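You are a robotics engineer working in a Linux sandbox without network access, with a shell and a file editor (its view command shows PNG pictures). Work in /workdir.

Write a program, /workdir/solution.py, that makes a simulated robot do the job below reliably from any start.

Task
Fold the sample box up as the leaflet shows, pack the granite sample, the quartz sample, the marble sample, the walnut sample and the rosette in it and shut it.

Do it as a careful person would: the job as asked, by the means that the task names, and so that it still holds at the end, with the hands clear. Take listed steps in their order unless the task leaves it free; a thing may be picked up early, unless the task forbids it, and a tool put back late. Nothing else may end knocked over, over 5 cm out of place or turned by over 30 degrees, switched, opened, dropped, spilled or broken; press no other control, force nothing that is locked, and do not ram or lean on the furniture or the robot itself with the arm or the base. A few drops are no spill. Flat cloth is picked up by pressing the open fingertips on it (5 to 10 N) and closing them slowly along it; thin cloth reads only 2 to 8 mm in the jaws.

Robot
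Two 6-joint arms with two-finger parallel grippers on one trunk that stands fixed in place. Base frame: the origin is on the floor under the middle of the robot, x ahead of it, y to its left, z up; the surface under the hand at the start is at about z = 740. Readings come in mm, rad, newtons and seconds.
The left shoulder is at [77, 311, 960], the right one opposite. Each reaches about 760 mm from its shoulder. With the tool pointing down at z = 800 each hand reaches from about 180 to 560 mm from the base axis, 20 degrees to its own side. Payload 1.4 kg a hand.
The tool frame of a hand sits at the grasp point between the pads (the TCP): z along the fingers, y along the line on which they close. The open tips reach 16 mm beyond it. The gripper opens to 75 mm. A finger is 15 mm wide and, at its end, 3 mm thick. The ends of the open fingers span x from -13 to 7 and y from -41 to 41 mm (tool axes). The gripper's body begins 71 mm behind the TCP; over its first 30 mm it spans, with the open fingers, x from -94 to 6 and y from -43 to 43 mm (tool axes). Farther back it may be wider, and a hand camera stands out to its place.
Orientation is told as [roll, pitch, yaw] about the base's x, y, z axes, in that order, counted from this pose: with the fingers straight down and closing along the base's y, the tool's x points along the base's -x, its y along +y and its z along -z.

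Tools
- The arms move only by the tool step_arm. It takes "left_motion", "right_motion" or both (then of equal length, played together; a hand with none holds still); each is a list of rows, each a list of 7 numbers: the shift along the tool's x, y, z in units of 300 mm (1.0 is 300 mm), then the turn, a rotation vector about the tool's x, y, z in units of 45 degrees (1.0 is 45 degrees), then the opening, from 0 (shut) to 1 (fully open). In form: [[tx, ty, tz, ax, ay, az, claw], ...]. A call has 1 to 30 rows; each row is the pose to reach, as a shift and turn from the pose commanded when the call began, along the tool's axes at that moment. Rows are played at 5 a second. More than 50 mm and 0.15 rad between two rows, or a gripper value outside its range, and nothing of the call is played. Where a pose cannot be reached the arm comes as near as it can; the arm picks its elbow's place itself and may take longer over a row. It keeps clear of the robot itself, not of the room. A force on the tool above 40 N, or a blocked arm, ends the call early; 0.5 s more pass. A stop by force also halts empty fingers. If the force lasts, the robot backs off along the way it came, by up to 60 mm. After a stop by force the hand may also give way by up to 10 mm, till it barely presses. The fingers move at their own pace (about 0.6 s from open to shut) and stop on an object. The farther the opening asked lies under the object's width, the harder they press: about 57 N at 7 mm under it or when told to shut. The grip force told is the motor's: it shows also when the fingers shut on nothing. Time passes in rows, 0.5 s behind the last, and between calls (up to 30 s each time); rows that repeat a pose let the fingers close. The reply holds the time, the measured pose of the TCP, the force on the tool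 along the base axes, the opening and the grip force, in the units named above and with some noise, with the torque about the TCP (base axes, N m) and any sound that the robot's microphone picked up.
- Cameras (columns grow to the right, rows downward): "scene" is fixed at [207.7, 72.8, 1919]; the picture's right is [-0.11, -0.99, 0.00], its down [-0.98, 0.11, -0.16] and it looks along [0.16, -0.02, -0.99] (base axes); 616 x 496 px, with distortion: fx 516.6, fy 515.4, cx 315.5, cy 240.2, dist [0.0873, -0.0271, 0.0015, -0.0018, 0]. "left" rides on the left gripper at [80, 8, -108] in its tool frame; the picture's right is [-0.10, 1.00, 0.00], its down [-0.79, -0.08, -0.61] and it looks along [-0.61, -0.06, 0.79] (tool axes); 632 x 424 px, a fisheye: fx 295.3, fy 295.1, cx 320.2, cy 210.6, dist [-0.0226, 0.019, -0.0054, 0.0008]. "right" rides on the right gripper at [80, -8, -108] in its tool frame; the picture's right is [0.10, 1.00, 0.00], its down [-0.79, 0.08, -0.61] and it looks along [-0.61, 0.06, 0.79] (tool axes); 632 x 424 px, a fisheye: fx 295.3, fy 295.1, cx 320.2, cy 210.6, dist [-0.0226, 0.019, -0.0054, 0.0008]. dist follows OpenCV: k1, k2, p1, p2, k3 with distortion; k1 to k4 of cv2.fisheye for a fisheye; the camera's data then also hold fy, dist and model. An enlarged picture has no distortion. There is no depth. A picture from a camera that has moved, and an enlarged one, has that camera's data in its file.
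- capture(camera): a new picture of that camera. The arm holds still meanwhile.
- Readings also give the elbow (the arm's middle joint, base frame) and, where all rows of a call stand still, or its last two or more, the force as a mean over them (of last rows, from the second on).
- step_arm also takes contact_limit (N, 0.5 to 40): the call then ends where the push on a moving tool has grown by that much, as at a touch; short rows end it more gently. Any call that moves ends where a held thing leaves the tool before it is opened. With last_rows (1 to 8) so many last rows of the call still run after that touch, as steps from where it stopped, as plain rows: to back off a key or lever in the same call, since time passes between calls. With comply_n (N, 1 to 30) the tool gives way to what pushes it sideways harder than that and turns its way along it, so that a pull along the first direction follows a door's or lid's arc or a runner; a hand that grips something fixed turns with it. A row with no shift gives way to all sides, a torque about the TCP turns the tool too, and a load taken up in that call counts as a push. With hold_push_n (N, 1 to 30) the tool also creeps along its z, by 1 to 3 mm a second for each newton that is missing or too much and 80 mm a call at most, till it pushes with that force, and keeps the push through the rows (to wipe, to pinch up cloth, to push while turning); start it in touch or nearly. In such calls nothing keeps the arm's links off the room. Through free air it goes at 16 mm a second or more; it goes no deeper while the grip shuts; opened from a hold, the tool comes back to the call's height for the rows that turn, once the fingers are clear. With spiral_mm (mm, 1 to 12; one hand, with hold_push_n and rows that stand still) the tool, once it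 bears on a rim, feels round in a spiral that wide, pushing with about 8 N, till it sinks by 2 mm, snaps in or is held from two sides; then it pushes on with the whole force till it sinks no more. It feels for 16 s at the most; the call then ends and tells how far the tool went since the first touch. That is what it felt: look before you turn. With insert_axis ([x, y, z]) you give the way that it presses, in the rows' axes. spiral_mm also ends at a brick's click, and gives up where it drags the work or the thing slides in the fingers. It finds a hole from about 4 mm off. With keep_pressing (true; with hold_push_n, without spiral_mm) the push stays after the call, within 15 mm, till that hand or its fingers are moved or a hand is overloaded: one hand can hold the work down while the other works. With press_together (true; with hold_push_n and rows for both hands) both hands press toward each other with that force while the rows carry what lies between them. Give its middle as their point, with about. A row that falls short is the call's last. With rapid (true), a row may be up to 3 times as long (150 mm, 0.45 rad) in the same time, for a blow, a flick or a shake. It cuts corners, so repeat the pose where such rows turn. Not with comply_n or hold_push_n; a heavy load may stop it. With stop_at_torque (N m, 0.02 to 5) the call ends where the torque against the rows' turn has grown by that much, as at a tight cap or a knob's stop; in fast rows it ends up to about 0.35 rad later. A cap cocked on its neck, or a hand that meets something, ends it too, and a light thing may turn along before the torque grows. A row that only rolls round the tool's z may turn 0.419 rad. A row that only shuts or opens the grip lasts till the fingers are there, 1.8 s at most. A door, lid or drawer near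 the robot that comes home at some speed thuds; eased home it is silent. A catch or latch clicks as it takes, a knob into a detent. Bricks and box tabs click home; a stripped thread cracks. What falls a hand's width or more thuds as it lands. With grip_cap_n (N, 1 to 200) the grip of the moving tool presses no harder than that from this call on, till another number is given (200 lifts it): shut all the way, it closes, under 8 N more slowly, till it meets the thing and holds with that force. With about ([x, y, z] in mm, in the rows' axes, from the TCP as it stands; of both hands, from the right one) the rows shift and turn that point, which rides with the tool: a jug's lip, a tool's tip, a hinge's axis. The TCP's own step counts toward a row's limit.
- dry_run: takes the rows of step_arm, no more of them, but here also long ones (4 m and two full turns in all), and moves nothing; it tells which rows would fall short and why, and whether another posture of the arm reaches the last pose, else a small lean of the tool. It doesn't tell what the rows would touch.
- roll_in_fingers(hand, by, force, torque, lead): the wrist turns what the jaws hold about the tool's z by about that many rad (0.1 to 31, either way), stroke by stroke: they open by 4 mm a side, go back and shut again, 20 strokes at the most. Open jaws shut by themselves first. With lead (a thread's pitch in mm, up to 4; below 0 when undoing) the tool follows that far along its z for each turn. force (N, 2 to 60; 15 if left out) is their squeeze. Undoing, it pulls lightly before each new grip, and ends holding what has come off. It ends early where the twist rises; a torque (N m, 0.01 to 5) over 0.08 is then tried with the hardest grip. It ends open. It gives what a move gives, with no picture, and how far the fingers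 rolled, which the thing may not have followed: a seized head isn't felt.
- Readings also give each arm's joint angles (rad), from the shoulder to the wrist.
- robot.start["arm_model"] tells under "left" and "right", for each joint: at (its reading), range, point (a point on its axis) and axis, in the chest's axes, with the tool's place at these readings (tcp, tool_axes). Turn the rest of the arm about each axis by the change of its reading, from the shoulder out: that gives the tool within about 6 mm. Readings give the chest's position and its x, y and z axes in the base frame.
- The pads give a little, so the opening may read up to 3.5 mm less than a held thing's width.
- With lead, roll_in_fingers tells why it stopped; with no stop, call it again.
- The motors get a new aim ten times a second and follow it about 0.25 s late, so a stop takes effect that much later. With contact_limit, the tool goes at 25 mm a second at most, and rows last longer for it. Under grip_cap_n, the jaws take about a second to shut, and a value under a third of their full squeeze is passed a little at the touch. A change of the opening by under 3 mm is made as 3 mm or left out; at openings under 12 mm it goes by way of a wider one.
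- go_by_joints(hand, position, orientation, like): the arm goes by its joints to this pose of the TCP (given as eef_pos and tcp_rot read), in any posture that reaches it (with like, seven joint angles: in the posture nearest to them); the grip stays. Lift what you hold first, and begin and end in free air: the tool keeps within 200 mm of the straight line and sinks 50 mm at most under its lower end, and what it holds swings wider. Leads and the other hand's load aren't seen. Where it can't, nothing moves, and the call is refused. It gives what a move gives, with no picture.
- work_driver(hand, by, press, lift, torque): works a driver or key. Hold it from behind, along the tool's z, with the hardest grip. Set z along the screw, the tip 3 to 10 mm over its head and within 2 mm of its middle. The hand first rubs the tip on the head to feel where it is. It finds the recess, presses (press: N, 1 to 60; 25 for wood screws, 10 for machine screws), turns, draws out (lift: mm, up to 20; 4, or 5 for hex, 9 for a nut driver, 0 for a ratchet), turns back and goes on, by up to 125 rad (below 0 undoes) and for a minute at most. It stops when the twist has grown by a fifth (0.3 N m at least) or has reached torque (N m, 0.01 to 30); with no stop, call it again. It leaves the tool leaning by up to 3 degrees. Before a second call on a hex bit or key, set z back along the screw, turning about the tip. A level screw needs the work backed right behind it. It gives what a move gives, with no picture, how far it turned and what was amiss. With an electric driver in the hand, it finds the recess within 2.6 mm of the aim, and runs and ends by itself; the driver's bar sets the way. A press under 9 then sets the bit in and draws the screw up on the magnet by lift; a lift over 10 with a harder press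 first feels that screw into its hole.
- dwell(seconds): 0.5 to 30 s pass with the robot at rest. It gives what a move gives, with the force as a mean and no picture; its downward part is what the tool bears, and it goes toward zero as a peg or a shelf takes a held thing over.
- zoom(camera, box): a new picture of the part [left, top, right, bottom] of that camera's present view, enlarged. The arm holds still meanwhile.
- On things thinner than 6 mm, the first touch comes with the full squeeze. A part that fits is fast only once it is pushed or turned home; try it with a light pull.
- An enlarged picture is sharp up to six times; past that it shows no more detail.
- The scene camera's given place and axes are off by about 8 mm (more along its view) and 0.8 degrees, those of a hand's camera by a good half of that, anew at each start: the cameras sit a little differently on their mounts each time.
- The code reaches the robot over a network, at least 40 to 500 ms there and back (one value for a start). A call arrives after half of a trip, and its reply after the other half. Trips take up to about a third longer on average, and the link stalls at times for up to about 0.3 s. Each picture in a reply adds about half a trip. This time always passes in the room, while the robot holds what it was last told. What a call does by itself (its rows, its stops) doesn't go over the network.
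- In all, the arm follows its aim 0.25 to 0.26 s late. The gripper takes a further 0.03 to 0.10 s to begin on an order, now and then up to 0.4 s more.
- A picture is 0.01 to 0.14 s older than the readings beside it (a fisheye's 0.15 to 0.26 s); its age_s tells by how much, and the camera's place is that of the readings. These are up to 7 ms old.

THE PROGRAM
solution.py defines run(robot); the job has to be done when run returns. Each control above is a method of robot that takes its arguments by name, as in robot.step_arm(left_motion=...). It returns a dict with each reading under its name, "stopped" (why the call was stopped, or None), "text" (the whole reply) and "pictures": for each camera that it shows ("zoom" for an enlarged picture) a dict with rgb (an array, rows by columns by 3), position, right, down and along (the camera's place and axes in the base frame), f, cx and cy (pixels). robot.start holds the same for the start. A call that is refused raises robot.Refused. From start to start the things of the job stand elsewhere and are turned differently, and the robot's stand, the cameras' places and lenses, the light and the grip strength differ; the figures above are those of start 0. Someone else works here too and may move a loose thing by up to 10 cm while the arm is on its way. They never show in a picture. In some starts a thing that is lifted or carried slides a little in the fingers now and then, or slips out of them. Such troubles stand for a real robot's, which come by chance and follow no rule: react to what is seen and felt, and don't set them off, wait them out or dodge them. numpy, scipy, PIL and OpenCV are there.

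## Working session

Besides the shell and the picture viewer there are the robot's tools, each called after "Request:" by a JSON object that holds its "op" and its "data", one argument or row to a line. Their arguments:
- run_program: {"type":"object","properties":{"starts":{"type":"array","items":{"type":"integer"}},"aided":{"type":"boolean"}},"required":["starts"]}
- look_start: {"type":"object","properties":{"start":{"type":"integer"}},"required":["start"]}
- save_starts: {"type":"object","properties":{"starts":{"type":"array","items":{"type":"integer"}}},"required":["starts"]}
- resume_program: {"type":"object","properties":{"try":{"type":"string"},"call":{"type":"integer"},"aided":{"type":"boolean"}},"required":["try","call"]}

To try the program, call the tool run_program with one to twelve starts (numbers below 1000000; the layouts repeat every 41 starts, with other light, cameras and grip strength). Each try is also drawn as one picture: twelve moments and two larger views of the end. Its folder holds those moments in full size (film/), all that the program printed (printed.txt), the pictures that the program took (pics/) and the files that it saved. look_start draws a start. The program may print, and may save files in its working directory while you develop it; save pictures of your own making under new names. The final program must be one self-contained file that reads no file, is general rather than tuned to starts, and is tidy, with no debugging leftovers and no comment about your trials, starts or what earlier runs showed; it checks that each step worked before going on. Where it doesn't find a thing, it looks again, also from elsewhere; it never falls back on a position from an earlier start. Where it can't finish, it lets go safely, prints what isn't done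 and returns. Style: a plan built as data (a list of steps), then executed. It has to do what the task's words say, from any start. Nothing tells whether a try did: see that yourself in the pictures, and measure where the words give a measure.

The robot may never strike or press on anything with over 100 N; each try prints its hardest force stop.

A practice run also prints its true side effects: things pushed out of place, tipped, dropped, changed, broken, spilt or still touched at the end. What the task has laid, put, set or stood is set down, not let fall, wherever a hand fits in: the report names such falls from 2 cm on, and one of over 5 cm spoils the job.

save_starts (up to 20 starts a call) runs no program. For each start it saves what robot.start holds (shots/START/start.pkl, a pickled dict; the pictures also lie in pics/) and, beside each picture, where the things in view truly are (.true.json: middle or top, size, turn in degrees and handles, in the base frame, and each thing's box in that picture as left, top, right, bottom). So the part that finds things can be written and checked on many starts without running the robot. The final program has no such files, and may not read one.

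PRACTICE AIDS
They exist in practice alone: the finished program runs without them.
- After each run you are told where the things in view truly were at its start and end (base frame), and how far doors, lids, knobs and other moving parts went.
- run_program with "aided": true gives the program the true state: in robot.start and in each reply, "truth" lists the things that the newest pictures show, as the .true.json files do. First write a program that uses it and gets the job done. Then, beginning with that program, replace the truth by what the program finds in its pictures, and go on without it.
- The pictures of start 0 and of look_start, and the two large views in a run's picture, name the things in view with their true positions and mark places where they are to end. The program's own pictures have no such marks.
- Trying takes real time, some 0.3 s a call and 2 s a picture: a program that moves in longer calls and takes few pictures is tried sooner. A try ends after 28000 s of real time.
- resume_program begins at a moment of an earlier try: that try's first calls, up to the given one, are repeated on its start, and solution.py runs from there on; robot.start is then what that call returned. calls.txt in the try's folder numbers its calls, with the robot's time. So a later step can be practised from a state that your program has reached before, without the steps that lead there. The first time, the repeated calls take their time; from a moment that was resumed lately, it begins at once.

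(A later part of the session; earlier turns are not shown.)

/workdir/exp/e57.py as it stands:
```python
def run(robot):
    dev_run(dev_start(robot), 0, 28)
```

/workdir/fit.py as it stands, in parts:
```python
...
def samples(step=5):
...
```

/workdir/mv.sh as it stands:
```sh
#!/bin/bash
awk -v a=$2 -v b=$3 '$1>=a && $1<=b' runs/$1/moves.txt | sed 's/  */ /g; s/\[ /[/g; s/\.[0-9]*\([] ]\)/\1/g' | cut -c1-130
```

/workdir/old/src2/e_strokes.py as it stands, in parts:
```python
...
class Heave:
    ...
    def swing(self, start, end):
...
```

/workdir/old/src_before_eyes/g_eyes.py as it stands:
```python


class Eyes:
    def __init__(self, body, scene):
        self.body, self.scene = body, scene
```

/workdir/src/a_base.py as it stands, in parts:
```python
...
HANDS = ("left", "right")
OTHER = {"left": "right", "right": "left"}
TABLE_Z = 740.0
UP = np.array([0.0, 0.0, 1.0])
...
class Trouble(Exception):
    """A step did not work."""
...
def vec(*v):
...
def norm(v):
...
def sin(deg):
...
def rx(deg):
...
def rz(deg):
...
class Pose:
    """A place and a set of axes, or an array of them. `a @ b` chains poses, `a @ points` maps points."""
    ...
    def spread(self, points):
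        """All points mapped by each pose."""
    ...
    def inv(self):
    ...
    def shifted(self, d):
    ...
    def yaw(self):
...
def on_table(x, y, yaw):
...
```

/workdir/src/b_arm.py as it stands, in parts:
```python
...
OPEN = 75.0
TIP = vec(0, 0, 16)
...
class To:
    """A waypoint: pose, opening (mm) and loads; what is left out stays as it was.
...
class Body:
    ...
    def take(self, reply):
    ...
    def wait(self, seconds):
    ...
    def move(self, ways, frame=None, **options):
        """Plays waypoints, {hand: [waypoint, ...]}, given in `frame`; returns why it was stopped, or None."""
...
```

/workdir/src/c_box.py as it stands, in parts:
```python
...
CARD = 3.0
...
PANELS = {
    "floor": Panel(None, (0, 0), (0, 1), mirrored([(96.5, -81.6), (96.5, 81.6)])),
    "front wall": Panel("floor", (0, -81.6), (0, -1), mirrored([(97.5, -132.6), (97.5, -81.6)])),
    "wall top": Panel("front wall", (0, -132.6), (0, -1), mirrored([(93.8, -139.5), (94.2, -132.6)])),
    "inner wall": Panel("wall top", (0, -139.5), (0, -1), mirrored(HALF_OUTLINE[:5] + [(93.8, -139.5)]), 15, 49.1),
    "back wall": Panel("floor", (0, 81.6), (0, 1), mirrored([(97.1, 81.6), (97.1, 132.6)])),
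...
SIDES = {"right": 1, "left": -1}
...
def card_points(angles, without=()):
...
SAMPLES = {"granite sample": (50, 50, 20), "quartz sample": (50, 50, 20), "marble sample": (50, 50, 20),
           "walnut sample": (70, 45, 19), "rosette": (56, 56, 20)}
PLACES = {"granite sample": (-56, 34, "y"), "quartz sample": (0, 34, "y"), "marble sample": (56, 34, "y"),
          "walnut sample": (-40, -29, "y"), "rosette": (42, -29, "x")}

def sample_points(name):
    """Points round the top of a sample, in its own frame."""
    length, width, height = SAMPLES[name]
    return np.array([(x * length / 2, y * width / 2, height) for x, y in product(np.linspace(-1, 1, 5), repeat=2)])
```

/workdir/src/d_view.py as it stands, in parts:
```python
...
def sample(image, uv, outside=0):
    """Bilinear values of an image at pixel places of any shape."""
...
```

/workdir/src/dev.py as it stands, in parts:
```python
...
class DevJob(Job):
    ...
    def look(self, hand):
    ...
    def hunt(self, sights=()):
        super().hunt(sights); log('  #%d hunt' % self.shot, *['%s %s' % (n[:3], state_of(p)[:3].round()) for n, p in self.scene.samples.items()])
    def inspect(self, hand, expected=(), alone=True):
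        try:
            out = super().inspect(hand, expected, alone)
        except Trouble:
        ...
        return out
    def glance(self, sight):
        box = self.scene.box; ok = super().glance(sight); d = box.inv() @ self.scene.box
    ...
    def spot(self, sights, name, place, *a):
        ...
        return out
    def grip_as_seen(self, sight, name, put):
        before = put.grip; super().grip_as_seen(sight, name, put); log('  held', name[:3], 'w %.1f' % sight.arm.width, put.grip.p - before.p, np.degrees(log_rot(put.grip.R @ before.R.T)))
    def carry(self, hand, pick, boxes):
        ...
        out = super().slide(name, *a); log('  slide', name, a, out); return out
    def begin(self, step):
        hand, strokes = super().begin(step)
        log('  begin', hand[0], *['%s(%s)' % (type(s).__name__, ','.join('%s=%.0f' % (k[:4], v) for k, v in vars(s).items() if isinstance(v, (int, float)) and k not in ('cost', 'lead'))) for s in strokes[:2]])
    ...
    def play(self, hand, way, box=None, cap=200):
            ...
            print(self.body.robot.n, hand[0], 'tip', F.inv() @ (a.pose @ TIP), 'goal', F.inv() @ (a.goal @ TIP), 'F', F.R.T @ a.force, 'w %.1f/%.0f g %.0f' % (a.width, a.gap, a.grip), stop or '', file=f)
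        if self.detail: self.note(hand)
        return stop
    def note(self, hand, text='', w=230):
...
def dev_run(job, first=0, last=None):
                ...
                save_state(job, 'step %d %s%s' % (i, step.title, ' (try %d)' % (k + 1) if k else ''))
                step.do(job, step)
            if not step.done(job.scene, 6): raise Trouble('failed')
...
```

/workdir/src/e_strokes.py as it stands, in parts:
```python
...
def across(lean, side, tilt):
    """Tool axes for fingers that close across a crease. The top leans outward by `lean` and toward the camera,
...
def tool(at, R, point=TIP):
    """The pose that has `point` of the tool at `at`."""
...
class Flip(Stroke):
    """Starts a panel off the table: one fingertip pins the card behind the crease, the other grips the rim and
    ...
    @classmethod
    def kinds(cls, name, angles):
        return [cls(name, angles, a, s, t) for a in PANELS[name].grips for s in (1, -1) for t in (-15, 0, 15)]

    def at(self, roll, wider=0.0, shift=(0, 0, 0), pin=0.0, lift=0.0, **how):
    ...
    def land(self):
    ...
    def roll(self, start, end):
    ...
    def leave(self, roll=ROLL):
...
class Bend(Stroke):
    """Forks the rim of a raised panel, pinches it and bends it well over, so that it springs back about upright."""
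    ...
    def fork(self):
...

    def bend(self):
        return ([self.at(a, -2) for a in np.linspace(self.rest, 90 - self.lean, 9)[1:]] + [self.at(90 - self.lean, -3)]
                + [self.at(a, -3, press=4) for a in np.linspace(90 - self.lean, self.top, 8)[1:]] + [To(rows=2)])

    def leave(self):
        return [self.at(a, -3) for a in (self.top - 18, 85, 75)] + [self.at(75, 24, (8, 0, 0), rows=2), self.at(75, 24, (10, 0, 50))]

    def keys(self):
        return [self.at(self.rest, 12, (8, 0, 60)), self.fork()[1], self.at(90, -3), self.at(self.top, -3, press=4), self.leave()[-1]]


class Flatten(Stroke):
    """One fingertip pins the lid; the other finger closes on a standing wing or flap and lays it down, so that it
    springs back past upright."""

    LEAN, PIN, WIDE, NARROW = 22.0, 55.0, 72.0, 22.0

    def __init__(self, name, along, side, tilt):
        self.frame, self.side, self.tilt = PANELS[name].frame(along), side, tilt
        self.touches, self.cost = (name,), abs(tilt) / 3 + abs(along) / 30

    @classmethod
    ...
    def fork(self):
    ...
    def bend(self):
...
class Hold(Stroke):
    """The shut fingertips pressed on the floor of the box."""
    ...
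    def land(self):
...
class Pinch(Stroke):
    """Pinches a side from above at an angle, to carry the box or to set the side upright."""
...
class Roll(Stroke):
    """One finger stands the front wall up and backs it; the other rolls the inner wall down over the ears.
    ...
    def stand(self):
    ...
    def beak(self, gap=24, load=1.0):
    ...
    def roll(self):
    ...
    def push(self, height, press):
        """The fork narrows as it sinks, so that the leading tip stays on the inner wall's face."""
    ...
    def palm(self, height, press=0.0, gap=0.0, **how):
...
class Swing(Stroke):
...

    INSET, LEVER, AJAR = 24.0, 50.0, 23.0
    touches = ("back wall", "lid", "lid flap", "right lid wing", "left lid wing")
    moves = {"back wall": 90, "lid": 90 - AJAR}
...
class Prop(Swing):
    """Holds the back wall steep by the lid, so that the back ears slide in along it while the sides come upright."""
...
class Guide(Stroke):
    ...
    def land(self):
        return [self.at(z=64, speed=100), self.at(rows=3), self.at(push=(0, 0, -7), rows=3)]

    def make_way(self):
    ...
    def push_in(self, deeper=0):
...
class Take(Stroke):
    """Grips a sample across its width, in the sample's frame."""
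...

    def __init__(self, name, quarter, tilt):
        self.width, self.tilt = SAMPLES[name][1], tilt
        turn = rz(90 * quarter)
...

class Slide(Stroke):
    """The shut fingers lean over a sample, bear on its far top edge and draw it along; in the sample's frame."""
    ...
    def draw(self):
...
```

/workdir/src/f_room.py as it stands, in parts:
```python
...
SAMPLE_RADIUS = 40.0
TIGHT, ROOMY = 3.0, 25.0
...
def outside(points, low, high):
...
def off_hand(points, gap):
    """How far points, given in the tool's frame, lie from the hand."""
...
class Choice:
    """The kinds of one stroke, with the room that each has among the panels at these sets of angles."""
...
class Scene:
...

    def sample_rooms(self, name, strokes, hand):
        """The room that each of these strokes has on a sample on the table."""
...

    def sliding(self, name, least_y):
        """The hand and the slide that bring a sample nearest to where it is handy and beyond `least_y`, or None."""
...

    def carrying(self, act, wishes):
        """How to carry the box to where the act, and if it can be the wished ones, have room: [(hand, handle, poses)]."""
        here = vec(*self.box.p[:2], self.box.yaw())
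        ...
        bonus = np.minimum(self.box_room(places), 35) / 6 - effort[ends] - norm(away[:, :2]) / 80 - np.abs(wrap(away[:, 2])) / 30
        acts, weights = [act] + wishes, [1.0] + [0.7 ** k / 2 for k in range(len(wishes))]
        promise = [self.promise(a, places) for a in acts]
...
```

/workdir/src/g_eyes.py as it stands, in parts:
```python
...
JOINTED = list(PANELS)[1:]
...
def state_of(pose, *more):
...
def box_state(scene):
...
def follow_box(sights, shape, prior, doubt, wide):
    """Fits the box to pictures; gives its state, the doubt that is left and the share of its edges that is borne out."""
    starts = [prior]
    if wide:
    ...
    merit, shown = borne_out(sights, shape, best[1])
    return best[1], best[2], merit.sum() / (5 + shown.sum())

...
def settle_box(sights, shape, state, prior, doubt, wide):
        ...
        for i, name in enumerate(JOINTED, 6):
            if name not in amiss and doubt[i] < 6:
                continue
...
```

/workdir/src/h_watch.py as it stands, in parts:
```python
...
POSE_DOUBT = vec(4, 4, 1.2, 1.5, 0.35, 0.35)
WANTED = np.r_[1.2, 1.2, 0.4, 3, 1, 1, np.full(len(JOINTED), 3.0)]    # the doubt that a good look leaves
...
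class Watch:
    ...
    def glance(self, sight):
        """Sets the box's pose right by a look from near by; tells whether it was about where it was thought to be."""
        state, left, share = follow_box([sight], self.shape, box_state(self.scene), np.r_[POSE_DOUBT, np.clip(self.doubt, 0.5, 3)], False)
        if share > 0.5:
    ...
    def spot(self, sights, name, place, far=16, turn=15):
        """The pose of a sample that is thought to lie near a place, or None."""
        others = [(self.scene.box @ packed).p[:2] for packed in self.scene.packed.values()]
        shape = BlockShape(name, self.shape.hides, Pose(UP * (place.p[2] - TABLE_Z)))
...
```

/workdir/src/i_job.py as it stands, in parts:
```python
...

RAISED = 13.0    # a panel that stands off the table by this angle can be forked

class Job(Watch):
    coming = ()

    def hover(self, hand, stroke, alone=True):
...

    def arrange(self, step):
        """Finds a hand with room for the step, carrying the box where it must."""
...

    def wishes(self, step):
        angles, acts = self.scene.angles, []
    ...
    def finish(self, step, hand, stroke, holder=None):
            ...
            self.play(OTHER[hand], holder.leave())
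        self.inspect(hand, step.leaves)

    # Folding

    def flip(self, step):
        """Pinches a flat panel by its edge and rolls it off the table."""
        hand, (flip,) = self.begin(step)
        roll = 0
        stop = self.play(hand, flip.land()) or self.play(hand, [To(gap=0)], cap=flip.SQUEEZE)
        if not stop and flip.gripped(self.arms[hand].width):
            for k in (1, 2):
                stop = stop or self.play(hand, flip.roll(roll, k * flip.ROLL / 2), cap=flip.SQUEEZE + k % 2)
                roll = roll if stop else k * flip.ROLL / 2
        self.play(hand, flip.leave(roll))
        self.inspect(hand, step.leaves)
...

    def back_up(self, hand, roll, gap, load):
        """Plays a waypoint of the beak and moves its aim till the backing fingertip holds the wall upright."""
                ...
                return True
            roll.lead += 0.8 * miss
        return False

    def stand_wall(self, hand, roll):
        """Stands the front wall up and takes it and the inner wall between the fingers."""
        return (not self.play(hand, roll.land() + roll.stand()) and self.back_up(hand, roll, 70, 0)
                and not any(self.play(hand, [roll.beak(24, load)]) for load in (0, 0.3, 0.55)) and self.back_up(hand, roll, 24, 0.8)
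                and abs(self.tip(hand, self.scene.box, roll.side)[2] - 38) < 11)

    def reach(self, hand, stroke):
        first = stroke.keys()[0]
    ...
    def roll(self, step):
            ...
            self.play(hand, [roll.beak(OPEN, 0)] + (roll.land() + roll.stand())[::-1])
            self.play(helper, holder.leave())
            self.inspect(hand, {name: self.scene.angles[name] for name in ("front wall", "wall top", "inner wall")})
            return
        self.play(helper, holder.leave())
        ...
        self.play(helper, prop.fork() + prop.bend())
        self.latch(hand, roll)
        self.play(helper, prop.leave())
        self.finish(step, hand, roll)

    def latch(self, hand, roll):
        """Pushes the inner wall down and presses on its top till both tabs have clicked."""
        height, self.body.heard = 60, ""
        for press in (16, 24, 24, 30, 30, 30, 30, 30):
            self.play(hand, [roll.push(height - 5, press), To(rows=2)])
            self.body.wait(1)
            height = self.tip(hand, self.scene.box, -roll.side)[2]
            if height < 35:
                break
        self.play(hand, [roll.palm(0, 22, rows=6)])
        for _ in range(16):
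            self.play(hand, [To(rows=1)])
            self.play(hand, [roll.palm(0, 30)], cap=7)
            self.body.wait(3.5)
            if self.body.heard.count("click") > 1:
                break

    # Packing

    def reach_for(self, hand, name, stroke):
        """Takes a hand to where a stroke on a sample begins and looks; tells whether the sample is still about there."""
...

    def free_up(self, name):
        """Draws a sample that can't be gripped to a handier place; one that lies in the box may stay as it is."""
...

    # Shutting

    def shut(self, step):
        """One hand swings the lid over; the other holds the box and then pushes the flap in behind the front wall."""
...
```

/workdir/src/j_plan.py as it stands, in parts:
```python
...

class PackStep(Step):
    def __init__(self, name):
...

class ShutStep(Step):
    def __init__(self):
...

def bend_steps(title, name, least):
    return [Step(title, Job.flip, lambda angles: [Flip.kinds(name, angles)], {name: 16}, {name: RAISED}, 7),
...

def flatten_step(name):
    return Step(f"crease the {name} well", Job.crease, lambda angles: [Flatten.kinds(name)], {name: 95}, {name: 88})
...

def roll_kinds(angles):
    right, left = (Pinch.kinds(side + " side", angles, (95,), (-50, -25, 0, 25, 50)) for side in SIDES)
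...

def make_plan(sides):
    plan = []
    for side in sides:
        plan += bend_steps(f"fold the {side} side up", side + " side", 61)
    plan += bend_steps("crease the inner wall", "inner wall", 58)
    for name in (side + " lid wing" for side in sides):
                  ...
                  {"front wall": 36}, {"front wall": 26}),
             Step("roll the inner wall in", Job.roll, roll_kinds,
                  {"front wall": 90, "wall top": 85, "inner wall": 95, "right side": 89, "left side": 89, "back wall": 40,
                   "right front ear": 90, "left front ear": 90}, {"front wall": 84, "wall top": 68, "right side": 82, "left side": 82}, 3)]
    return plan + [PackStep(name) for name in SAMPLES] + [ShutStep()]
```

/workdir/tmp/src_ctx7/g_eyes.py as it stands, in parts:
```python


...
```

```bash
cd /workdir; ./mv.sh 100_start43 512 538; ./mv.sh 100_start61 553 560; grep -n 'def unlikely' -A3 src/g_eyes.py; grep -n 'def outside' -A5 src/*.py | cut -d- -f3- ; sed -n '/^def fit_block/,/^def top_colour/p' src/g_eyes.py; grep -n '^HOME\|^TIGHT\|^ROOMY\|SAMPLE_RADIUS =' src/*.py
```

```text
513 l tip [-150 -18 4] goal [-151 -18 5] F [-0 3 -1] w 55.9/56 g 0 
514 l tip [-151 -17 71] goal [-151 -18 73] F [0 -0 -2] w 49.7/0 g 31 
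517 l tip [-59 32 7] goal [-57 34 7 ] F [0 -0 1] w 49.7/0 g 31 
518 l tip [-58 35 84] goal [-57 34 84 ] F [-0 -1 -0] w 49.7/50 g 0 
522 l tip [-159 117 3] goal [-160 117 6] F [0 0 0] w 55.6/56 g 0 
523 l tip [-161 116 70 ] goal [-160 117 74] F [1 12 -2 ] w 49.7/0 g 31 
526 l tip [-3 34 7] goal [-1 34 7] F [-0 -1 1] w 49.7/0 g 30 
527 l tip [-1 34 83] goal [-1 34 84] F [0 -2 -1] w 49.4/50 g 0 
531 l tip [-366 46 4] goal [-366 48 6] F [-0 -1 1] w 55.6/56 g 0 
532 l tip [-366 45 67] goal [-366 48 74] F [-0 0 -4] w 49.7/0 g 31 
535 l tip [55 30 14] goal [56 33 11] F [-0 -0 2] w 49.7/0 g 30 
536 l tip [54 34 86] goal [56 33 88] F [-0 -1 -1] w 50.5/50 g 0 
554 l tip [-125 -174 5] goal [-128 -171 5] F [0 0 -1] w 56.0/56 g 0 
555 l tip [-124 -174 72] goal [-128 -171 73] F [1 0 -3] w 49.7/0 g 35 
558 l tip [1 32 8] goal [0 34 6] F [0 1 2] w 49.7/0 g 35 
559 l tip [0 33 81] goal [0 34 83] F [-0 1 -1] w 50.4/50 g 0 
278:def unlikely(change, doubt):
279-    """What a change costs in score; it grows slowly, as things are sometimes moved far."""
280-    return 2 * np.log1p((change / doubt) ** 2)
281-
src/f_room.py:24:def outside(points, low, high):
    d = np.maximum(low - points, points - high)
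    return norm(np.maximum(d, 0)) + np.minimum(d.max(-1), 0)


def through(eye, points, low, high):
def fit_block(sights, shape, state, far, turn, others=()):
    """A sample near a state and off the places of others: its state, its score and the share of its edges that is borne out."""
    states = around(state, (0, far, 4), (1, far, 4), (2, turn, 7.5))
    nearest = np.min([norm(states[:, :2] - other) for other in others] + [np.full(len(states), 99)], 0)
    states = states[nearest >= min(40, nearest.max())]
    state = states[scores(sights, shape, states, 3.5, 2).argmax()]
    state = polish(sights, shape, state, state, vec(10, 10, 15, 1, 0.3, 0.3))[0]
    merit, shown = borne_out(sights, shape, state)
    return state, scores(sights, shape, state[None], 1.6)[0], merit.sum() / (3 + shown.sum())


def top_colour(sights, pose):
src/f_room.py:11:SAMPLE_RADIUS = 40.0
src/f_room.py:12:TIGHT, ROOMY = 3.0, 25.0
src/f_room.py:13:HOME = vec(400, -30, 225)                         # where both hands reach the box best: x, y, yaw
```

```bash
cd /workdir; cp -r src old/src_100; python3 - <<'E'
import re
def sub(f, a, b, n=1):
    s = open('src/' + f).read(); assert s.count(a) >= 1, (f, a[:60]); open('src/' + f, 'w').write(s.replace(a, b) if n == 0 else s.replace(a, b, n))
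def between(f, a, b, new):
    s = open('src/' + f).read(); i = s.index(a); j = s.index(b, i) if b else len(s); open('src/' + f, 'w').write(s[:i] + new + s[j:])

# ---- box
between('c_box.py', 'PLACES = ', '\n\ndef sample_points', '''PLACES = {"granite sample": (-58, 34, "y"), "quartz sample": (58, 34, "y"), "marble sample": (0, 34, "y"),
          "walnut sample": (-40, -30, "y"), "rosette": (42, -30, "x")}    # x, y and the way the fingers close
HOLD = vec(-89, -67), vec(89, 72)                                         # the floor that wings and flap leave free
LATCHED = {"front wall": 89.5, "wall top": 79.0, "inner wall": 100.0, "right side": 89.0, "left side": 89.0,
           "right front ear": 90.0, "left front ear": 90.0}               # the angles that the tabs keep


def latched(angles):
    return all(abs(angles[name] - angle) < 1.5 for name, angle in LATCHED.items())
''')

# ---- strokes
sub('e_strokes.py', '''    def kinds(cls, name, angles):
        return [cls(name, angles, a, s, t, lean, top) for a in PANELS[name].grips for s in (1, -1) for t in (-15, 0, 15)
                for lean, top in ((15, 124), (8, 124), (15, 100))]''', '''    def kinds(cls, name, angles, tops):
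        return [cls(name, angles, *how) for how in product(PANELS[name].grips, (1, -1), (-15, 0, 15), (15, 8), tops)]''')
between('e_strokes.py', '    def __init__(self, name, quarter, tilt):\n        self.width', 'class Slide', '''    def __init__(self, name, quarter, tilt, spare=25):
        self.width, self.tilt, self.wide = SAMPLES[name][1], tilt, min(SAMPLES[name][1] + spare, OPEN)
        turn = rz(90 * quarter)
        self.grip = tool(turn @ vec(0, -3 * sin(tilt), 4 + 6 * sin(tilt)), turn @ across(0, 1, tilt))
        self.cost = abs(tilt - 10) / 6 + (25 - spare) / 2

    @classmethod
    def kinds(cls, name):
        quarters = (1, 3) if SAMPLES[name][0] > SAMPLES[name][1] else range(4)
        return [cls(name, *how) for how in product(quarters, cls.TILTS, (25, 11))]

    def at(self, height, gap=0.0, **how):
        return To(self.grip.shifted(height * UP), gap, [], **how)

    def keys(self):
        return [self.at(68, self.wide), self.at(0, self.wide)]


class Put(Take):
    """Sets a sample down at a place in the box."""

    hands = ("left",)

    def __init__(self, name, place, quarter, tilt):
        super().__init__(name, quarter, tilt)
        self.place, self.grip = place, place @ self.grip

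    @classmethod
    def kinds(cls, name, place=None):
        place = place or Pose((*PLACES[name][:2], CARD))
        return [cls(name, place, *how) for how in product((1, 3) if PLACES[name][2] == "y" else (0, 2), cls.TILTS)]

    def keys(self):
        return [self.at(65, self.width), self.at(0, self.width + 6)]


''')
sub('e_strokes.py', '''    INSET, LEVER, AJAR = 24.0, 50.0, 23.0''', '''    INSET, LEVER, AJAR = 24.0, 50.0, 23.0
    firmer = 0.0    # how much harder than usual the creases push back''')
between('e_strokes.py', '    def bend(self):\n        return [self.at(a, press=2) for a in np.linspace(self.start, 45, 5)]', '    def leave(self):\n        return [self.at(45)', '''    def bend(self):
        return [self.at(a, press=2) for a in np.linspace(self.start, min(self.start, 55), 5)]

    def lower(self, opening):
        return [self.at(opening, press=2 + self.firmer, speed=30, rows=2), To(rows=2)]

    def hold(self):
        return self.at(22, press=4 + self.firmer, counter=2, rows=6)

    def tuck(self):
        return [self.at(8, press=9 + self.firmer, counter=1, speed=30), To(rows=2)]

    def press(self):
        return [to for press in (11, 17) for to in (self.at(0, press=press, speed=30), To(rows=4))] + [self.at(0)]

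    def opening(self, tip):
        """The lid's slope, as the place of the fingertips on it tells."""
        slopes = np.arange(-20, 100, 4.0)
        return np.interp(0, [(rx(-a) @ UP) @ (self.at(a).pose @ TIP - tip) for a in slopes], slopes)

''')
sub('e_strokes.py', 'self.at(push=(0, 0, -7), rows=3)]', 'self.at(push=(0, 0, -9), rows=3)]')

# ---- room
between('f_room.py', '    def sample_rooms(', '    def sliding(', '''    def whereabouts(self):
        return {**self.samples, **{name: self.box @ place for name, place in self.packed.items()}}

    def sample_rooms(self, name, strokes, hand):
        """The room that each of these strokes has on a sample."""
        choice, places = Choice(strokes), self.whereabouts()
        room = self.room(choice, hand, places[name][None], False)[:, 0]
        things = np.concatenate([self.box @ card_points(self.angles, ["floor"])] + [p @ sample_points(n) for n, p in places.items() if n != name])
        for i in np.flatnonzero(room > 0):
            room[i] = min(room[i], 3 * off_hand((places[name] @ choice.poses[i]).inv().spread(things), choice.gaps[i, :, None]).min())
        return room

    def stowed(self, name):
        """Whether a sample lies in the box, out of the way of the wings and the flap."""
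        return name in self.packed and outside((self.packed[name] @ sample_points(name))[:, :2], *HOLD).max() < 1

    def place_for(self, name):
        """The spot in the box nearest to a sample's own place that leaves room round it; on another sample if there is none."""
        half, others = vec(*SAMPLES[name][:2]) / 2, {n: p for n, p in self.packed.items() if n != name}
        spots = np.array(list(product(range(-64, 65, 2), range(-44, 45, 2))), float)
        room = -outside(spots, HOLD[0] + half, HOLD[1] - half) + 2
        reach = half + 5 * (np.array(["x", "y"]) == PLACES[name][2])
        for other, place in others.items():
            room = np.minimum(room, outside((place @ sample_points(other))[:, :2] - spots[:, None], -reach, reach).min(1))
        if room.max() < 1:
            lowest = min(others.values(), key=lambda place: place.p[2] + norm(place.p[:2]) / 20)
            return Pose((*np.clip(lowest.p[:2], HOLD[0] + half + 4, HOLD[1] - half - 4), lowest.p[2] + 20))
        merit = np.minimum(room, 7) - 99 * (room < 1) - norm(spots - PLACES[name][:2]) / 4
        return Pose((*spots[merit.argmax()], CARD))

    def grips(self, name):
        """The best way to take a sample and to set it down in the box, or None."""
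        takes, puts = Take.kinds(name), Put.kinds(name, self.place_for(name))
        rooms = zip(takes, self.sample_rooms(name, takes, "left")), zip(puts, self.room(Choice(puts, self.angles), "left", self.box[None])[:, 0])
        pairs = [(min(a, 15) + min(b, 15) - take.cost, take, put) for (take, a), (put, b) in product(*rooms)
                 if take.tilt == put.tilt and a > TIGHT and b > 0]
        return max(pairs, key=lambda pair: pair[0])[1:] if pairs else None

    def berth(self, name, boxes):
        """How far the box keeps from a sample on the table at each of these poses."""
        return norm(boxes.spread(card_points(self.angles)[::3])[..., :2] - self.samples[name].p[:2]).min(-1) - SAMPLE_RADIUS

''')
sub('f_room.py', '''    def carrying(self, act, wishes):
        """How to carry the box to where the act, and if it can be the wished ones, have room: [(hand, handle, poses)]."""''',
'''    def carrying(self, act, wishes, berths):
        """How to carry the box to where the act, and if it can be the wished ones, have room, and the samples that
        are named in `berths` have so much round them: [(hand, handle, poses)]."""''')
sub('f_room.py', '''        acts, weights = [act] + wishes''', '''        bonus += sum(np.minimum(self.berth(name, places) - least, 0) for name, least in berths.items())
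        acts, weights = [act] + wishes''')

# ---- eyes
sub('g_eyes.py', '''gives its state, the doubt that is left and the share of its edges that is borne out."""
    starts''', '''gives its state, the doubt that is left, the share of its edges that is borne out and a score."""
    starts''')
sub('g_eyes.py', "return best[1], best[2], merit.sum() / (5 + shown.sum())", "return best[1], best[2], merit.sum() / (5 + shown.sum()), best[0]")
sub('g_eyes.py', "if name not in amiss and doubt[i] < 6:", "if doubt[i] < (0.4 if name in amiss else 6):")

# ---- watch
between('h_watch.py', '    def inspect(', '    def glance(', '''    def guess(self, outcome):
        """The state that the box has if the work has left these angles, and the doubt about it."""
        angles = {**self.scene.angles, **outcome}
        creep = np.array([25 if name in outcome else 3 if abs(angles[name]) > 3 else 0.8 for name in JOINTED])
        doubt = np.minimum(np.hypot(self.doubt, creep), np.where(creep > 3, 25, 5.9))
        doubt[[latched(angles) and name in LATCHED for name in JOINTED]] = 0.3
        return np.r_[state_of(self.scene.box), [angles[name] for name in JOINTED]], np.r_[POSE_DOUBT * (2, 2, 2, 1, 1, 1), doubt]

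    def inspect(self, hand, *outcomes, alone=True):
        """Finds the box again after it was worked on. Each outcome has angles that the work may have left;
        the first is the one that takes most room."""
        outcomes, sights = outcomes or ({},), []
        if alone:
            self.park(OTHER[hand])
        guesses = [self.guess(outcome) for outcome in outcomes]
        self.scene.angles.update(outcomes[0])
        left, needed = guesses[0][1], [0, 1, 2] + [6 + JOINTED.index(name) for name in outcomes[0]]
        for attempt in range(6):
            _, hand, pose = min((self.vantage(h, left, sights) for h in (HANDS if alone and attempt else [hand])), key=lambda v: v[0])
            if alone:
                self.park(OTHER[hand])
            sights.append(self.look_from(hand, pose))
            if len(sights) < min(len(outcomes), 2):
                continue
            state, left, share, _ = max((follow_box(sights[-2:], self.shape, *guess, True) for guess in guesses), key=lambda fit: fit[3])
            if share < 0.55:
                wider = np.r_[30, 30, 8, POSE_DOUBT[3:], np.full(len(JOINTED), 4.0 * attempt)]
                guesses = [(prior, np.maximum(doubt, wider)) for prior, doubt in guesses]
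                left = guesses[0][1]
                continue
            self.adopt(state, left)
            if (left[needed] < 1.7 * WANTED[needed]).all() or attempt > 1:
                return sights
        raise Trouble("the box is not to be made out")

''')
sub('h_watch.py', "state, left, share = follow_box([sight], self.shape, box_state(self.scene), np.r_[POSE_DOUBT, np.clip(self.doubt, 0.5, 3)], False)",
 "state, _, share, _ = follow_box([sight], self.shape, box_state(self.scene), np.r_[POSE_DOUBT, np.clip(self.doubt, 0.5, 3)], False)")
sub('h_watch.py', "others = [(self.scene.box @ packed).p[:2] for packed in self.scene.packed.values()]",
 "others = [(self.scene.box @ p).p[:2] for n, p in self.scene.packed.items() if n != name and place.p[2] < TABLE_Z + 10]")

# ---- job
sub('i_job.py', "RAISED = 13.0    # a panel that stands off the table by this angle can be forked", "RAISED = 16.0    # a panel that stands off the table by this angle is easy to fork")
sub('i_job.py', "    coming = ()\n", "    coming, tried, laden = (), 0, None    # the steps after this one, the tries at it so far, and how the sample in hand was taken\n")
between('i_job.py', '    def arrange(', '    def wishes(', '''    def arrange(self, step, berths=None):
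        """Finds a hand with room for the step, carrying the box where it must."""
        scene, berths = self.scene, berths or {}
        for attempt in range(6):
            act = step.act(scene.angles)
            cast = scene.cast(act, scene.box)
            crowds = attempt == 0 and any(scene.berth(name, scene.box) < least for name, least in berths.items())
            if cast.score > (9 if attempt == 0 else -5) and cast.room > 7 and not crowds:
                break
            legs = scene.carrying(act, self.wishes(step), berths)
            if legs:
                all(self.carry(*leg) for leg in legs)
            elif cast.room > TIGHT or not self.clear_away():
                break
        else:
            cast = scene.cast(step.act(scene.angles), scene.box)
        if cast.room <= 0:
            raise Trouble("no hand has room for it")
        return cast

''')
sub('i_job.py', '''        self.inspect(hand, step.leaves)

    # Folding''', '''        self.inspect(hand, step.leaves)

    def home_in(self, hand, to, frame, cap=200):
        """Plays a waypoint and makes up for the level miss that the joints' friction leaves; gives the frame that does so."""
        goal = frame @ to.pose.p
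        for _ in range(3):
            self.play(hand, [to, To(rows=2)], frame, cap)
            miss = (goal - self.arms[hand].pose.p) * (1, 1, 0)
            if not 1.2 < norm(miss) < 9:
                break
            frame = frame.shifted(0.7 * miss)
        return frame

    # Folding''')
sub('i_job.py', '''    def back_up(''', '''    def bend(self, step):
        """Creases a panel; one that lies too low for the fork is first raised further."""
        low = self.scene.angles[step.panel] < (22 if self.tried % 2 else RAISED - 3.5)
        return self.flip(step.start) if low else self.crease(step)

    def back_up(''')
sub('i_job.py', '''            roll.lead += 0.8 * miss
        return False''', '''            roll.lead = np.clip(roll.lead + 0.8 * miss, -14, 14)
        return False''')
between('i_job.py', '        return (not self.play(hand, roll.land() + roll.stand())', '    def reach(', '''        return (not self.play(hand, roll.land() + roll.stand()) and self.back_up(hand, roll, 70, 0)
                and not any(self.play(hand, [roll.beak(24, load)]) for load in (0, 0.3, 0.55)) and self.arms[hand].width < 32
                and self.back_up(hand, roll, 24, 0.8) and abs(self.tip(hand, self.scene.box, roll.side)[2] - 38) < 11)

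''')
sub('i_job.py', '''        self.play(helper, holder.leave())
        self.scene.angles.update(roll.moves)''', '''        self.play(helper, holder.leave())
        sprung = {name: self.scene.angles[name] for name in LATCHED}
        self.scene.angles.update(roll.moves)''')
sub('i_job.py', '''        self.latch(hand, roll)
        self.play(helper, prop.leave())
        self.finish(step, hand, roll)''', '''        clicked = self.latch(hand, roll)
        self.play(helper, prop.leave())
        self.play(hand, roll.leave())
        self.inspect(hand, sprung, *[step.leaves] * clicked)''')
between('i_job.py', '    def latch(', '    # Packing', '''    def latch(self, hand, roll):
        """Pushes the inner wall down and presses on its top till both tabs have clicked; tells whether one did."""
        height, self.body.heard = 60, ""
        for press in (16, 24, 24) + (30,) * 11:
            self.play(hand, [roll.push(height - 5, press), To(rows=2)])
            self.body.wait(1)
            height = self.tip(hand, self.scene.box, -roll.side)[2]
            if height < 35:
                break
        self.play(hand, [roll.palm(0, 22, rows=6)])
        for _ in range(16):
            self.play(hand, [To(rows=1)])
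            self.play(hand, [roll.palm(0, 30)], cap=7)
            self.body.wait(3.5)
            if self.body.heard.count("click") > 1:
                break
        return "click" in self.body.heard

''')
between('i_job.py', '    def reach_for(', '    def grip_as_seen(', '''    def note_place(self, name, place):
        """Keeps where a sample is: in the box's frame if it is in the box."""
        scene = self.scene
        scene.samples.pop(name, None)
        scene.packed.pop(name, None)
        if place and place.p[2] > TABLE_Z + 1:
            scene.packed[name] = scene.box.inv() @ place
        elif place:
            scene.samples[name] = place

    def reach_for(self, hand, name, stroke):
        """Takes a hand to where a stroke on a sample begins and looks; gives the sample's pose if it is still about there."""
        place, first = self.scene.whereabouts()[name], stroke.keys()[0]
        self.park(OTHER[hand])
        there = self.travel(hand, place @ first.pose, first.gap)
        seen = self.spot([self.look(hand)], name, place)
        self.note_place(name, seen)
        return seen if there else None

    def search(self, name):
        """Looks for a sample on the table and then in the box, on its floor and on the others."""
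        self.hunt()
        if name not in self.scene.samples:
            sights = self.inspect("left", {}, {})
            for height in (CARD, CARD + 20):
                if name not in self.scene.packed:
                    self.note_place(name, self.spot(sights, name, self.scene.box.shifted(height * UP), 72, 90))

    def slide(self, name, least_y=-999):
        way = self.scene.sliding(name, least_y)
        if way is None:
            return False
        hand, slide = way
        place = self.reach_for(hand, name, slide)
        if place:
            self.play(hand, slide.draw(), place)
            self.play(hand, slide.leave(), place)
            self.note_place(name, self.spot([self.look(hand)], name, place @ Pose(slide.way * slide.length), 32, 45))
        if name not in self.scene.samples:
            self.hunt()
        return True

    def pack(self, step):
        name, scene = step.sample, self.scene
        if name not in scene.whereabouts():
            return self.search(name)
        self.arrange(step)
        grips = self.make_room(step) if name in scene.whereabouts() else None
        if grips and self.pick_up(name, grips[0]):
            self.set_down(name, grips[1])

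    def make_room(self, step):
        """The grips for a sample; if there are none, it is drawn to a handier place or the box is taken from its side."""
        name, scene = step.sample, self.scene
        for berth in (50, 90, 130):
            grips = scene.grips(name)
            if grips or name not in scene.samples or self.slide(name):
                return grips
            self.arrange(step, {name: berth})
        self.clear_away()

    def holds(self, take):
        return abs(self.arms["left"].width - take.width + 1) < 5

    def pick_up(self, name, take):
        place = self.reach_for("left", name, take)
        if not place:
            return False
        self.note_place(name, None)
        self.laden = take, self.home_in("left", take.at(26, take.wide), place)
        self.play("left", [take.at(0, take.wide, speed=80), take.at(0, take.width + 6, rows=2)], self.laden[1])
        self.play("left", [To(gap=0), take.at(0), To(rows=2)], self.laden[1], take.FORCE)
        if self.holds(take):
            self.play("left", [take.at(68, speed=100)], self.laden[1], take.FORCE)
        if not self.holds(take):
            self.put_back()
            self.note_place(name, place)
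        return bool(self.laden)

    def put_back(self):
        """Lets go of a sample where it was taken."""
        (take, place), self.laden = self.laden, None
        if self.arms["left"].width > 30:
            if norm((place @ take.grip.p - self.arms["left"].goal.p)[:2]) > 10:
                self.travel("left", place @ take.at(68).pose, laden=True)
            self.play("left", [take.at(0, speed=80)], place, take.FORCE)
        self.play("left", [To(gap=take.wide, rows=3), take.at(68, take.wide)], place)

    def set_down(self, name, put):
        scene, arm = self.scene, self.arms["left"]
        for _ in range(3):
            self.travel("left", scene.box @ put.keys()[0].pose, laden=True)
            sight = self.look("left")
            if not self.holds(put) or self.glance(sight):
                break
            self.inspect("right", alone=False)
        else:
            return self.put_back()
        if self.holds(put):
            self.grip_as_seen(sight, name, put)
            frame = self.home_in("left", put.at(26, speed=100), scene.box, put.FORCE)
            self.play("left", [put.at(8, speed=60), put.at(-2, speed=40), To(rows=2)], frame, put.FORCE)
        self.laden = None
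        if not self.holds(put):
            return self.play("left", [put.at(75, put.width)])
        lies = arm.pose @ put.grip.inv() @ put.place
        self.play("left", [put.at(0, put.width + 7, rows=3), put.at(25, put.width + 7, speed=80), put.at(75, put.width)], frame)
        sight, meant = self.look("left"), scene.box @ put.place
        seen = self.spot([sight], name, meant)
        if seen and norm(seen.p - meant.p) < 15:
            self.note_place(name, on_table(*lies.p[:2], lies.yaw()).shifted(put.place.p[2] * UP))

''')
between('i_job.py', '    def free_up(', '    # Shutting', '')
between('i_job.py', '    def shut(', None, '''    def lower_lid(self, hand, swing, opening, within):
        """Presses on the lid, as hard as it takes to bring it to a slope; tells whether it came there."""
        for _ in range(7):
            if self.play(hand, swing.lower(opening)):
                return False
            miss = swing.opening(self.tip(hand, self.scene.box)) - opening
            if abs(miss) < within:
                return True
            swing.firmer += np.clip(0.07 * miss, -0.8, 0.8)
        return abs(miss) < 2 * within

    def tuck(self, hand, swing, guide, deeper):
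        """Pushes the flap in over the front wall and the lid down after it; tells whether the flap has gone in."""
        helper, box = OTHER[hand], self.scene.box
        for _ in range(4):
            self.body.move({helper: [guide.push_in(deeper), To(rows=2)], hand: [swing.hold()]}, box)
            miss = vec(guide.along, guide.IN + deeper, guide.HIGH) - self.tip(helper, box)
            if abs(miss[1]) < 2:
                break
            guide.lead += 0.9 * miss * (0, 1, 1)
        self.play(hand, swing.tuck())
        guide.lead = np.zeros(3)
        return swing.opening(self.tip(hand, box)) < 12

    def shut(self, step):
        """One hand swings the lid over; the other holds the box and then pushes the flap in behind the front wall."""
        hand, (swing, guide) = self.begin(step)
        helper, sprung = OTHER[hand], {name: self.scene.angles[name] for name in step.leaves}
        tucked, over = False, not self.play(hand, swing.fork() + swing.bend()) and self.lower_lid(hand, swing, 43, 3.5)
        for deeper in (0, 3, 6) if over else ():
            self.play(helper, guide.make_way()[bool(deeper):])
            self.lower_lid(hand, swing, 33, 6)
            tucked = self.lower_lid(hand, swing, 24, 2.5) and self.tuck(hand, swing, guide, deeper)
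            if tucked:
                break
        self.play(helper, guide.make_way()[1:] + guide.leave()[1:])
        if tucked:
            self.play(hand, swing.press())
        self.play(hand, swing.leave())
        self.inspect(hand, sprung, {"back wall": 86, "lid": 70, "lid flap": 76}, step.leaves)
''')

# ---- plan
between('j_plan.py', 'class PackStep', 'class ShutStep', '''class BendStep(Step):
    def __init__(self, title, panel, least, tops=(124,)):
        super().__init__(title, Job.bend, lambda angles: [Bend.kinds(panel, angles, tops)], {panel: 70}, {panel: least}, 8)
        self.panel = panel
        self.start = Step(title, Job.flip, lambda angles: [Flip.kinds(panel, angles)], {panel: 18}, {panel: RAISED}, 7)


class RollStep(Step):
    def __init__(self):
        leaves = {**LATCHED, "back wall": 39, "right back ear": 85, "left back ear": 85}
        super().__init__("roll the inner wall in", Job.roll, self.strokes, leaves, {}, 4)

    @staticmethod
    def strokes(angles):
        right, left = (Pinch.kinds(side + " side", angles, (95,), (-50, -25, 0, 25, 50)) for side in SIDES)
        return [Roll.kinds(angles), Hold.kinds((20, 40), 27), right, left, right + left, Prop.kinds(angles)]

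    def done(self, scene, margin=0):
        return latched(scene.angles)


class PackStep(Step):
    def __init__(self, name):
        super().__init__(f"pack the {name}", Job.pack, lambda angles: [Put.kinds(name)], {}, {}, 12)
        self.sample = name

    def done(self, scene, margin=0):
        return self.sample in scene.packed if margin else scene.stowed(self.sample)


''')
between('j_plan.py', 'def bend_steps', 'def flatten_step', '''def bend_steps(*how):
    step = BendStep(*how)
    return [step.start, step]


''')
between('j_plan.py', 'def roll_kinds', 'def make_plan', '')
sub('j_plan.py', '''side + " side", 61)
''', '''side + " side", 48, (124, 100))
    plan += [BendStep(f"crease the {side} side well", side + " side", 65) for side in sides]
''')
between('j_plan.py', '''             Step("roll the inner wall in"''', '    return plan +', '             RollStep()]\n')

# ---- dev
sub('dev.py', '''    def inspect(self, hand, expected=(), alone=True):
        try:
            out = super().inspect(hand, expected, alone)''', '''    def inspect(self, hand, *outcomes, alone=True):
        expected = outcomes[0] if outcomes else ()
        try:
            out = super().inspect(hand, *outcomes, alone=alone)''')
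sub('dev.py', "                step.do(job, step)", "                job.tried, job.detail = k, isinstance(step, (RollStep, ShutStep)); step.do(job, step)")
sub('dev.py', "        if self.detail: self.note(hand)", "        if self.detail and (way[-1].gap != 0 or way[-1].loads is not None) and self.body.robot.n % 1 == 0: self.note(hand)")
sub('dev.py', "    def begin(self, step):\n        hand, strokes = super().begin(step)", "    def begin(self, step):\n        detail, self.detail = self.detail, False; hand, strokes = super().begin(step); self.detail = detail")
E
sed -i 's/ and (way\[-1\].gap != 0 or way\[-1\].loads is not None) and self.body.robot.n % 1 == 0: self.note(hand)/ and len(way) + (way[-1].pose is not None) > 1: self.note(hand)/' src/dev.py
grep -n 'def state_of' -A4 src/g_eyes.py; grep -n 'def box_state' -A3 src/g_eyes.py; ./mk.sh exp/e57.py; cat tmp/eye.py | head -40; ls runs/100_start43/pics | sed -n '1,12p' | tr '\n' ' '; ls runs/100_start43/look_* | head -3; grep -n 'class Sight' -A22 src/g_eyes.py
```

```text
114:def state_of(pose, *more):
115-    return vec(*pose.p[:2], pose.yaw(), 0, 0, 0, *more)
116-
117-
118-def box_state(scene):
118:def box_state(scene):
119-    return state_of(scene.box, *(scene.angles[name] for name in JOINTED))
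120-
121-
exec(open('/workdir/tmp/looks.py').read())
class LogArm:
    def __init__(s,name,q,width,pose=None,mount=None): s.name,s.q,s.width,s.offset,s.P,s.mount=name,q,width,np.zeros(6),pose,mount
    def pose_at(s,q): return s.P
def sight_of(d):
    h=d['hand']; T=Pose(*d['tools'][h][:2]); o=OTHER[h]
    return Sight(d['picture'],LogArm(h,d['q'],d['width'],T,T.inv()@Pose(*d['pose'])),LogArm(o,d['tools'][o][3],75))
def overlay(sight,shape,state,k=1,tol=1.2):
    im=cv2.resize(sight.rgb[...,::-1].copy(),None,fx=k,fy=k,interpolation=cv2.INTER_CUBIC)
    o=shape.outline(state[None],sight.pose.p); m,kind=merits(sight,*o,tol); uv=sight.project(o[0][0])
    for u,mm,kk in zip(uv,m[0],kind[0]):
        if kk: cv2.circle(im,(int((u[0]+.5)*k*16-8),int((u[1]+.5)*k*16-8)),20,((0,200,0) if mm>.4 else (0,0,255)) if kk!=WEAK else ((255,200,0) if mm>.3 else (255,0,255)),-1,cv2.LINE_AA,4)
    return im
def true_state(d): return state_of(d['B'],*[d['now'].get(n,0) for n in JOINTED])
class Sc: leaflet=Pose((639,-178,TABLE_Z),rz(4)@ry(-60))
000_left.json 000_left.png 000_right.json 000_right.png 000_scene.json 000_scene.png 004_right.json 004_right.png 008_right.json 008_right.png 013_left.json 013_left.png runs/100_start43/look_004.pkl
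runs/100_start43/look_007.pkl
runs/100_start43/look_011.pkl
32:class Sight(View):
33-    """A picture of a hand's camera, with what hides things in it and where it shows wood, white and edges."""
34-
35-    def __init__(self, picture, arm, other):
36-        super().__init__(picture)
37-        self.arm, self.q, self.gap, self.other = arm, arm.q, arm.width, balls(other.name, other.q + other.offset)
38-        self.place()
39-        red, green, blue = np.moveaxis(self.rgb.astype(np.float32) + 1, -1, 0)
40-        soft = cv2.GaussianBlur(self.rgb.astype(np.float32) + 1, (0, 0), 1.0)
41-        share, bright = soft[..., 2] / soft[..., 0], np.percentile(soft[..., 0], 90)
42-        wood = (share > 0.4) & (share < 0.7) & (soft[..., 1] < 0.88 * soft[..., 0]) & (soft[..., 0] > 0.4 * bright) & (soft[..., 0] < 253)
43-        self.wood = np.median(soft[wood], 0) if wood.sum() > 1500 else vec(0.8, 0.62, 0.44) * bright
44-        k = self.wood[2] / self.wood[0]
45-        paleness = np.clip((share / k - 1) / (CARD_BLUE - 1), 0, 1.2)
46-        lit = np.clip((soft[..., 0] / self.wood[0] - 0.45) / 0.2, 0, 1)
47-        self.white = np.float32(lit * np.clip(paleness * 2.5 - 0.75, 0, 1))
48-        self.table = np.float32(lit * np.clip(1.5 - paleness * 3, 0, 1))
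49-        card = np.float32(blue - k * red)
50-        level = cv2.blur(cv2.dilate(cv2.GaussianBlur(card, (0, 0), 1.0), np.ones((7, 7))), (5, 5))
51-        level = np.maximum(level, 0.25 * (CARD_BLUE - 1) * self.wood[2])
52-        self.edges = np.dstack([slopes(card, 0.8) / level[..., None], slopes(np.log(red + green + blue + 60), 0.8)]).astype(np.float32)
53-
54-    def place(self):
```

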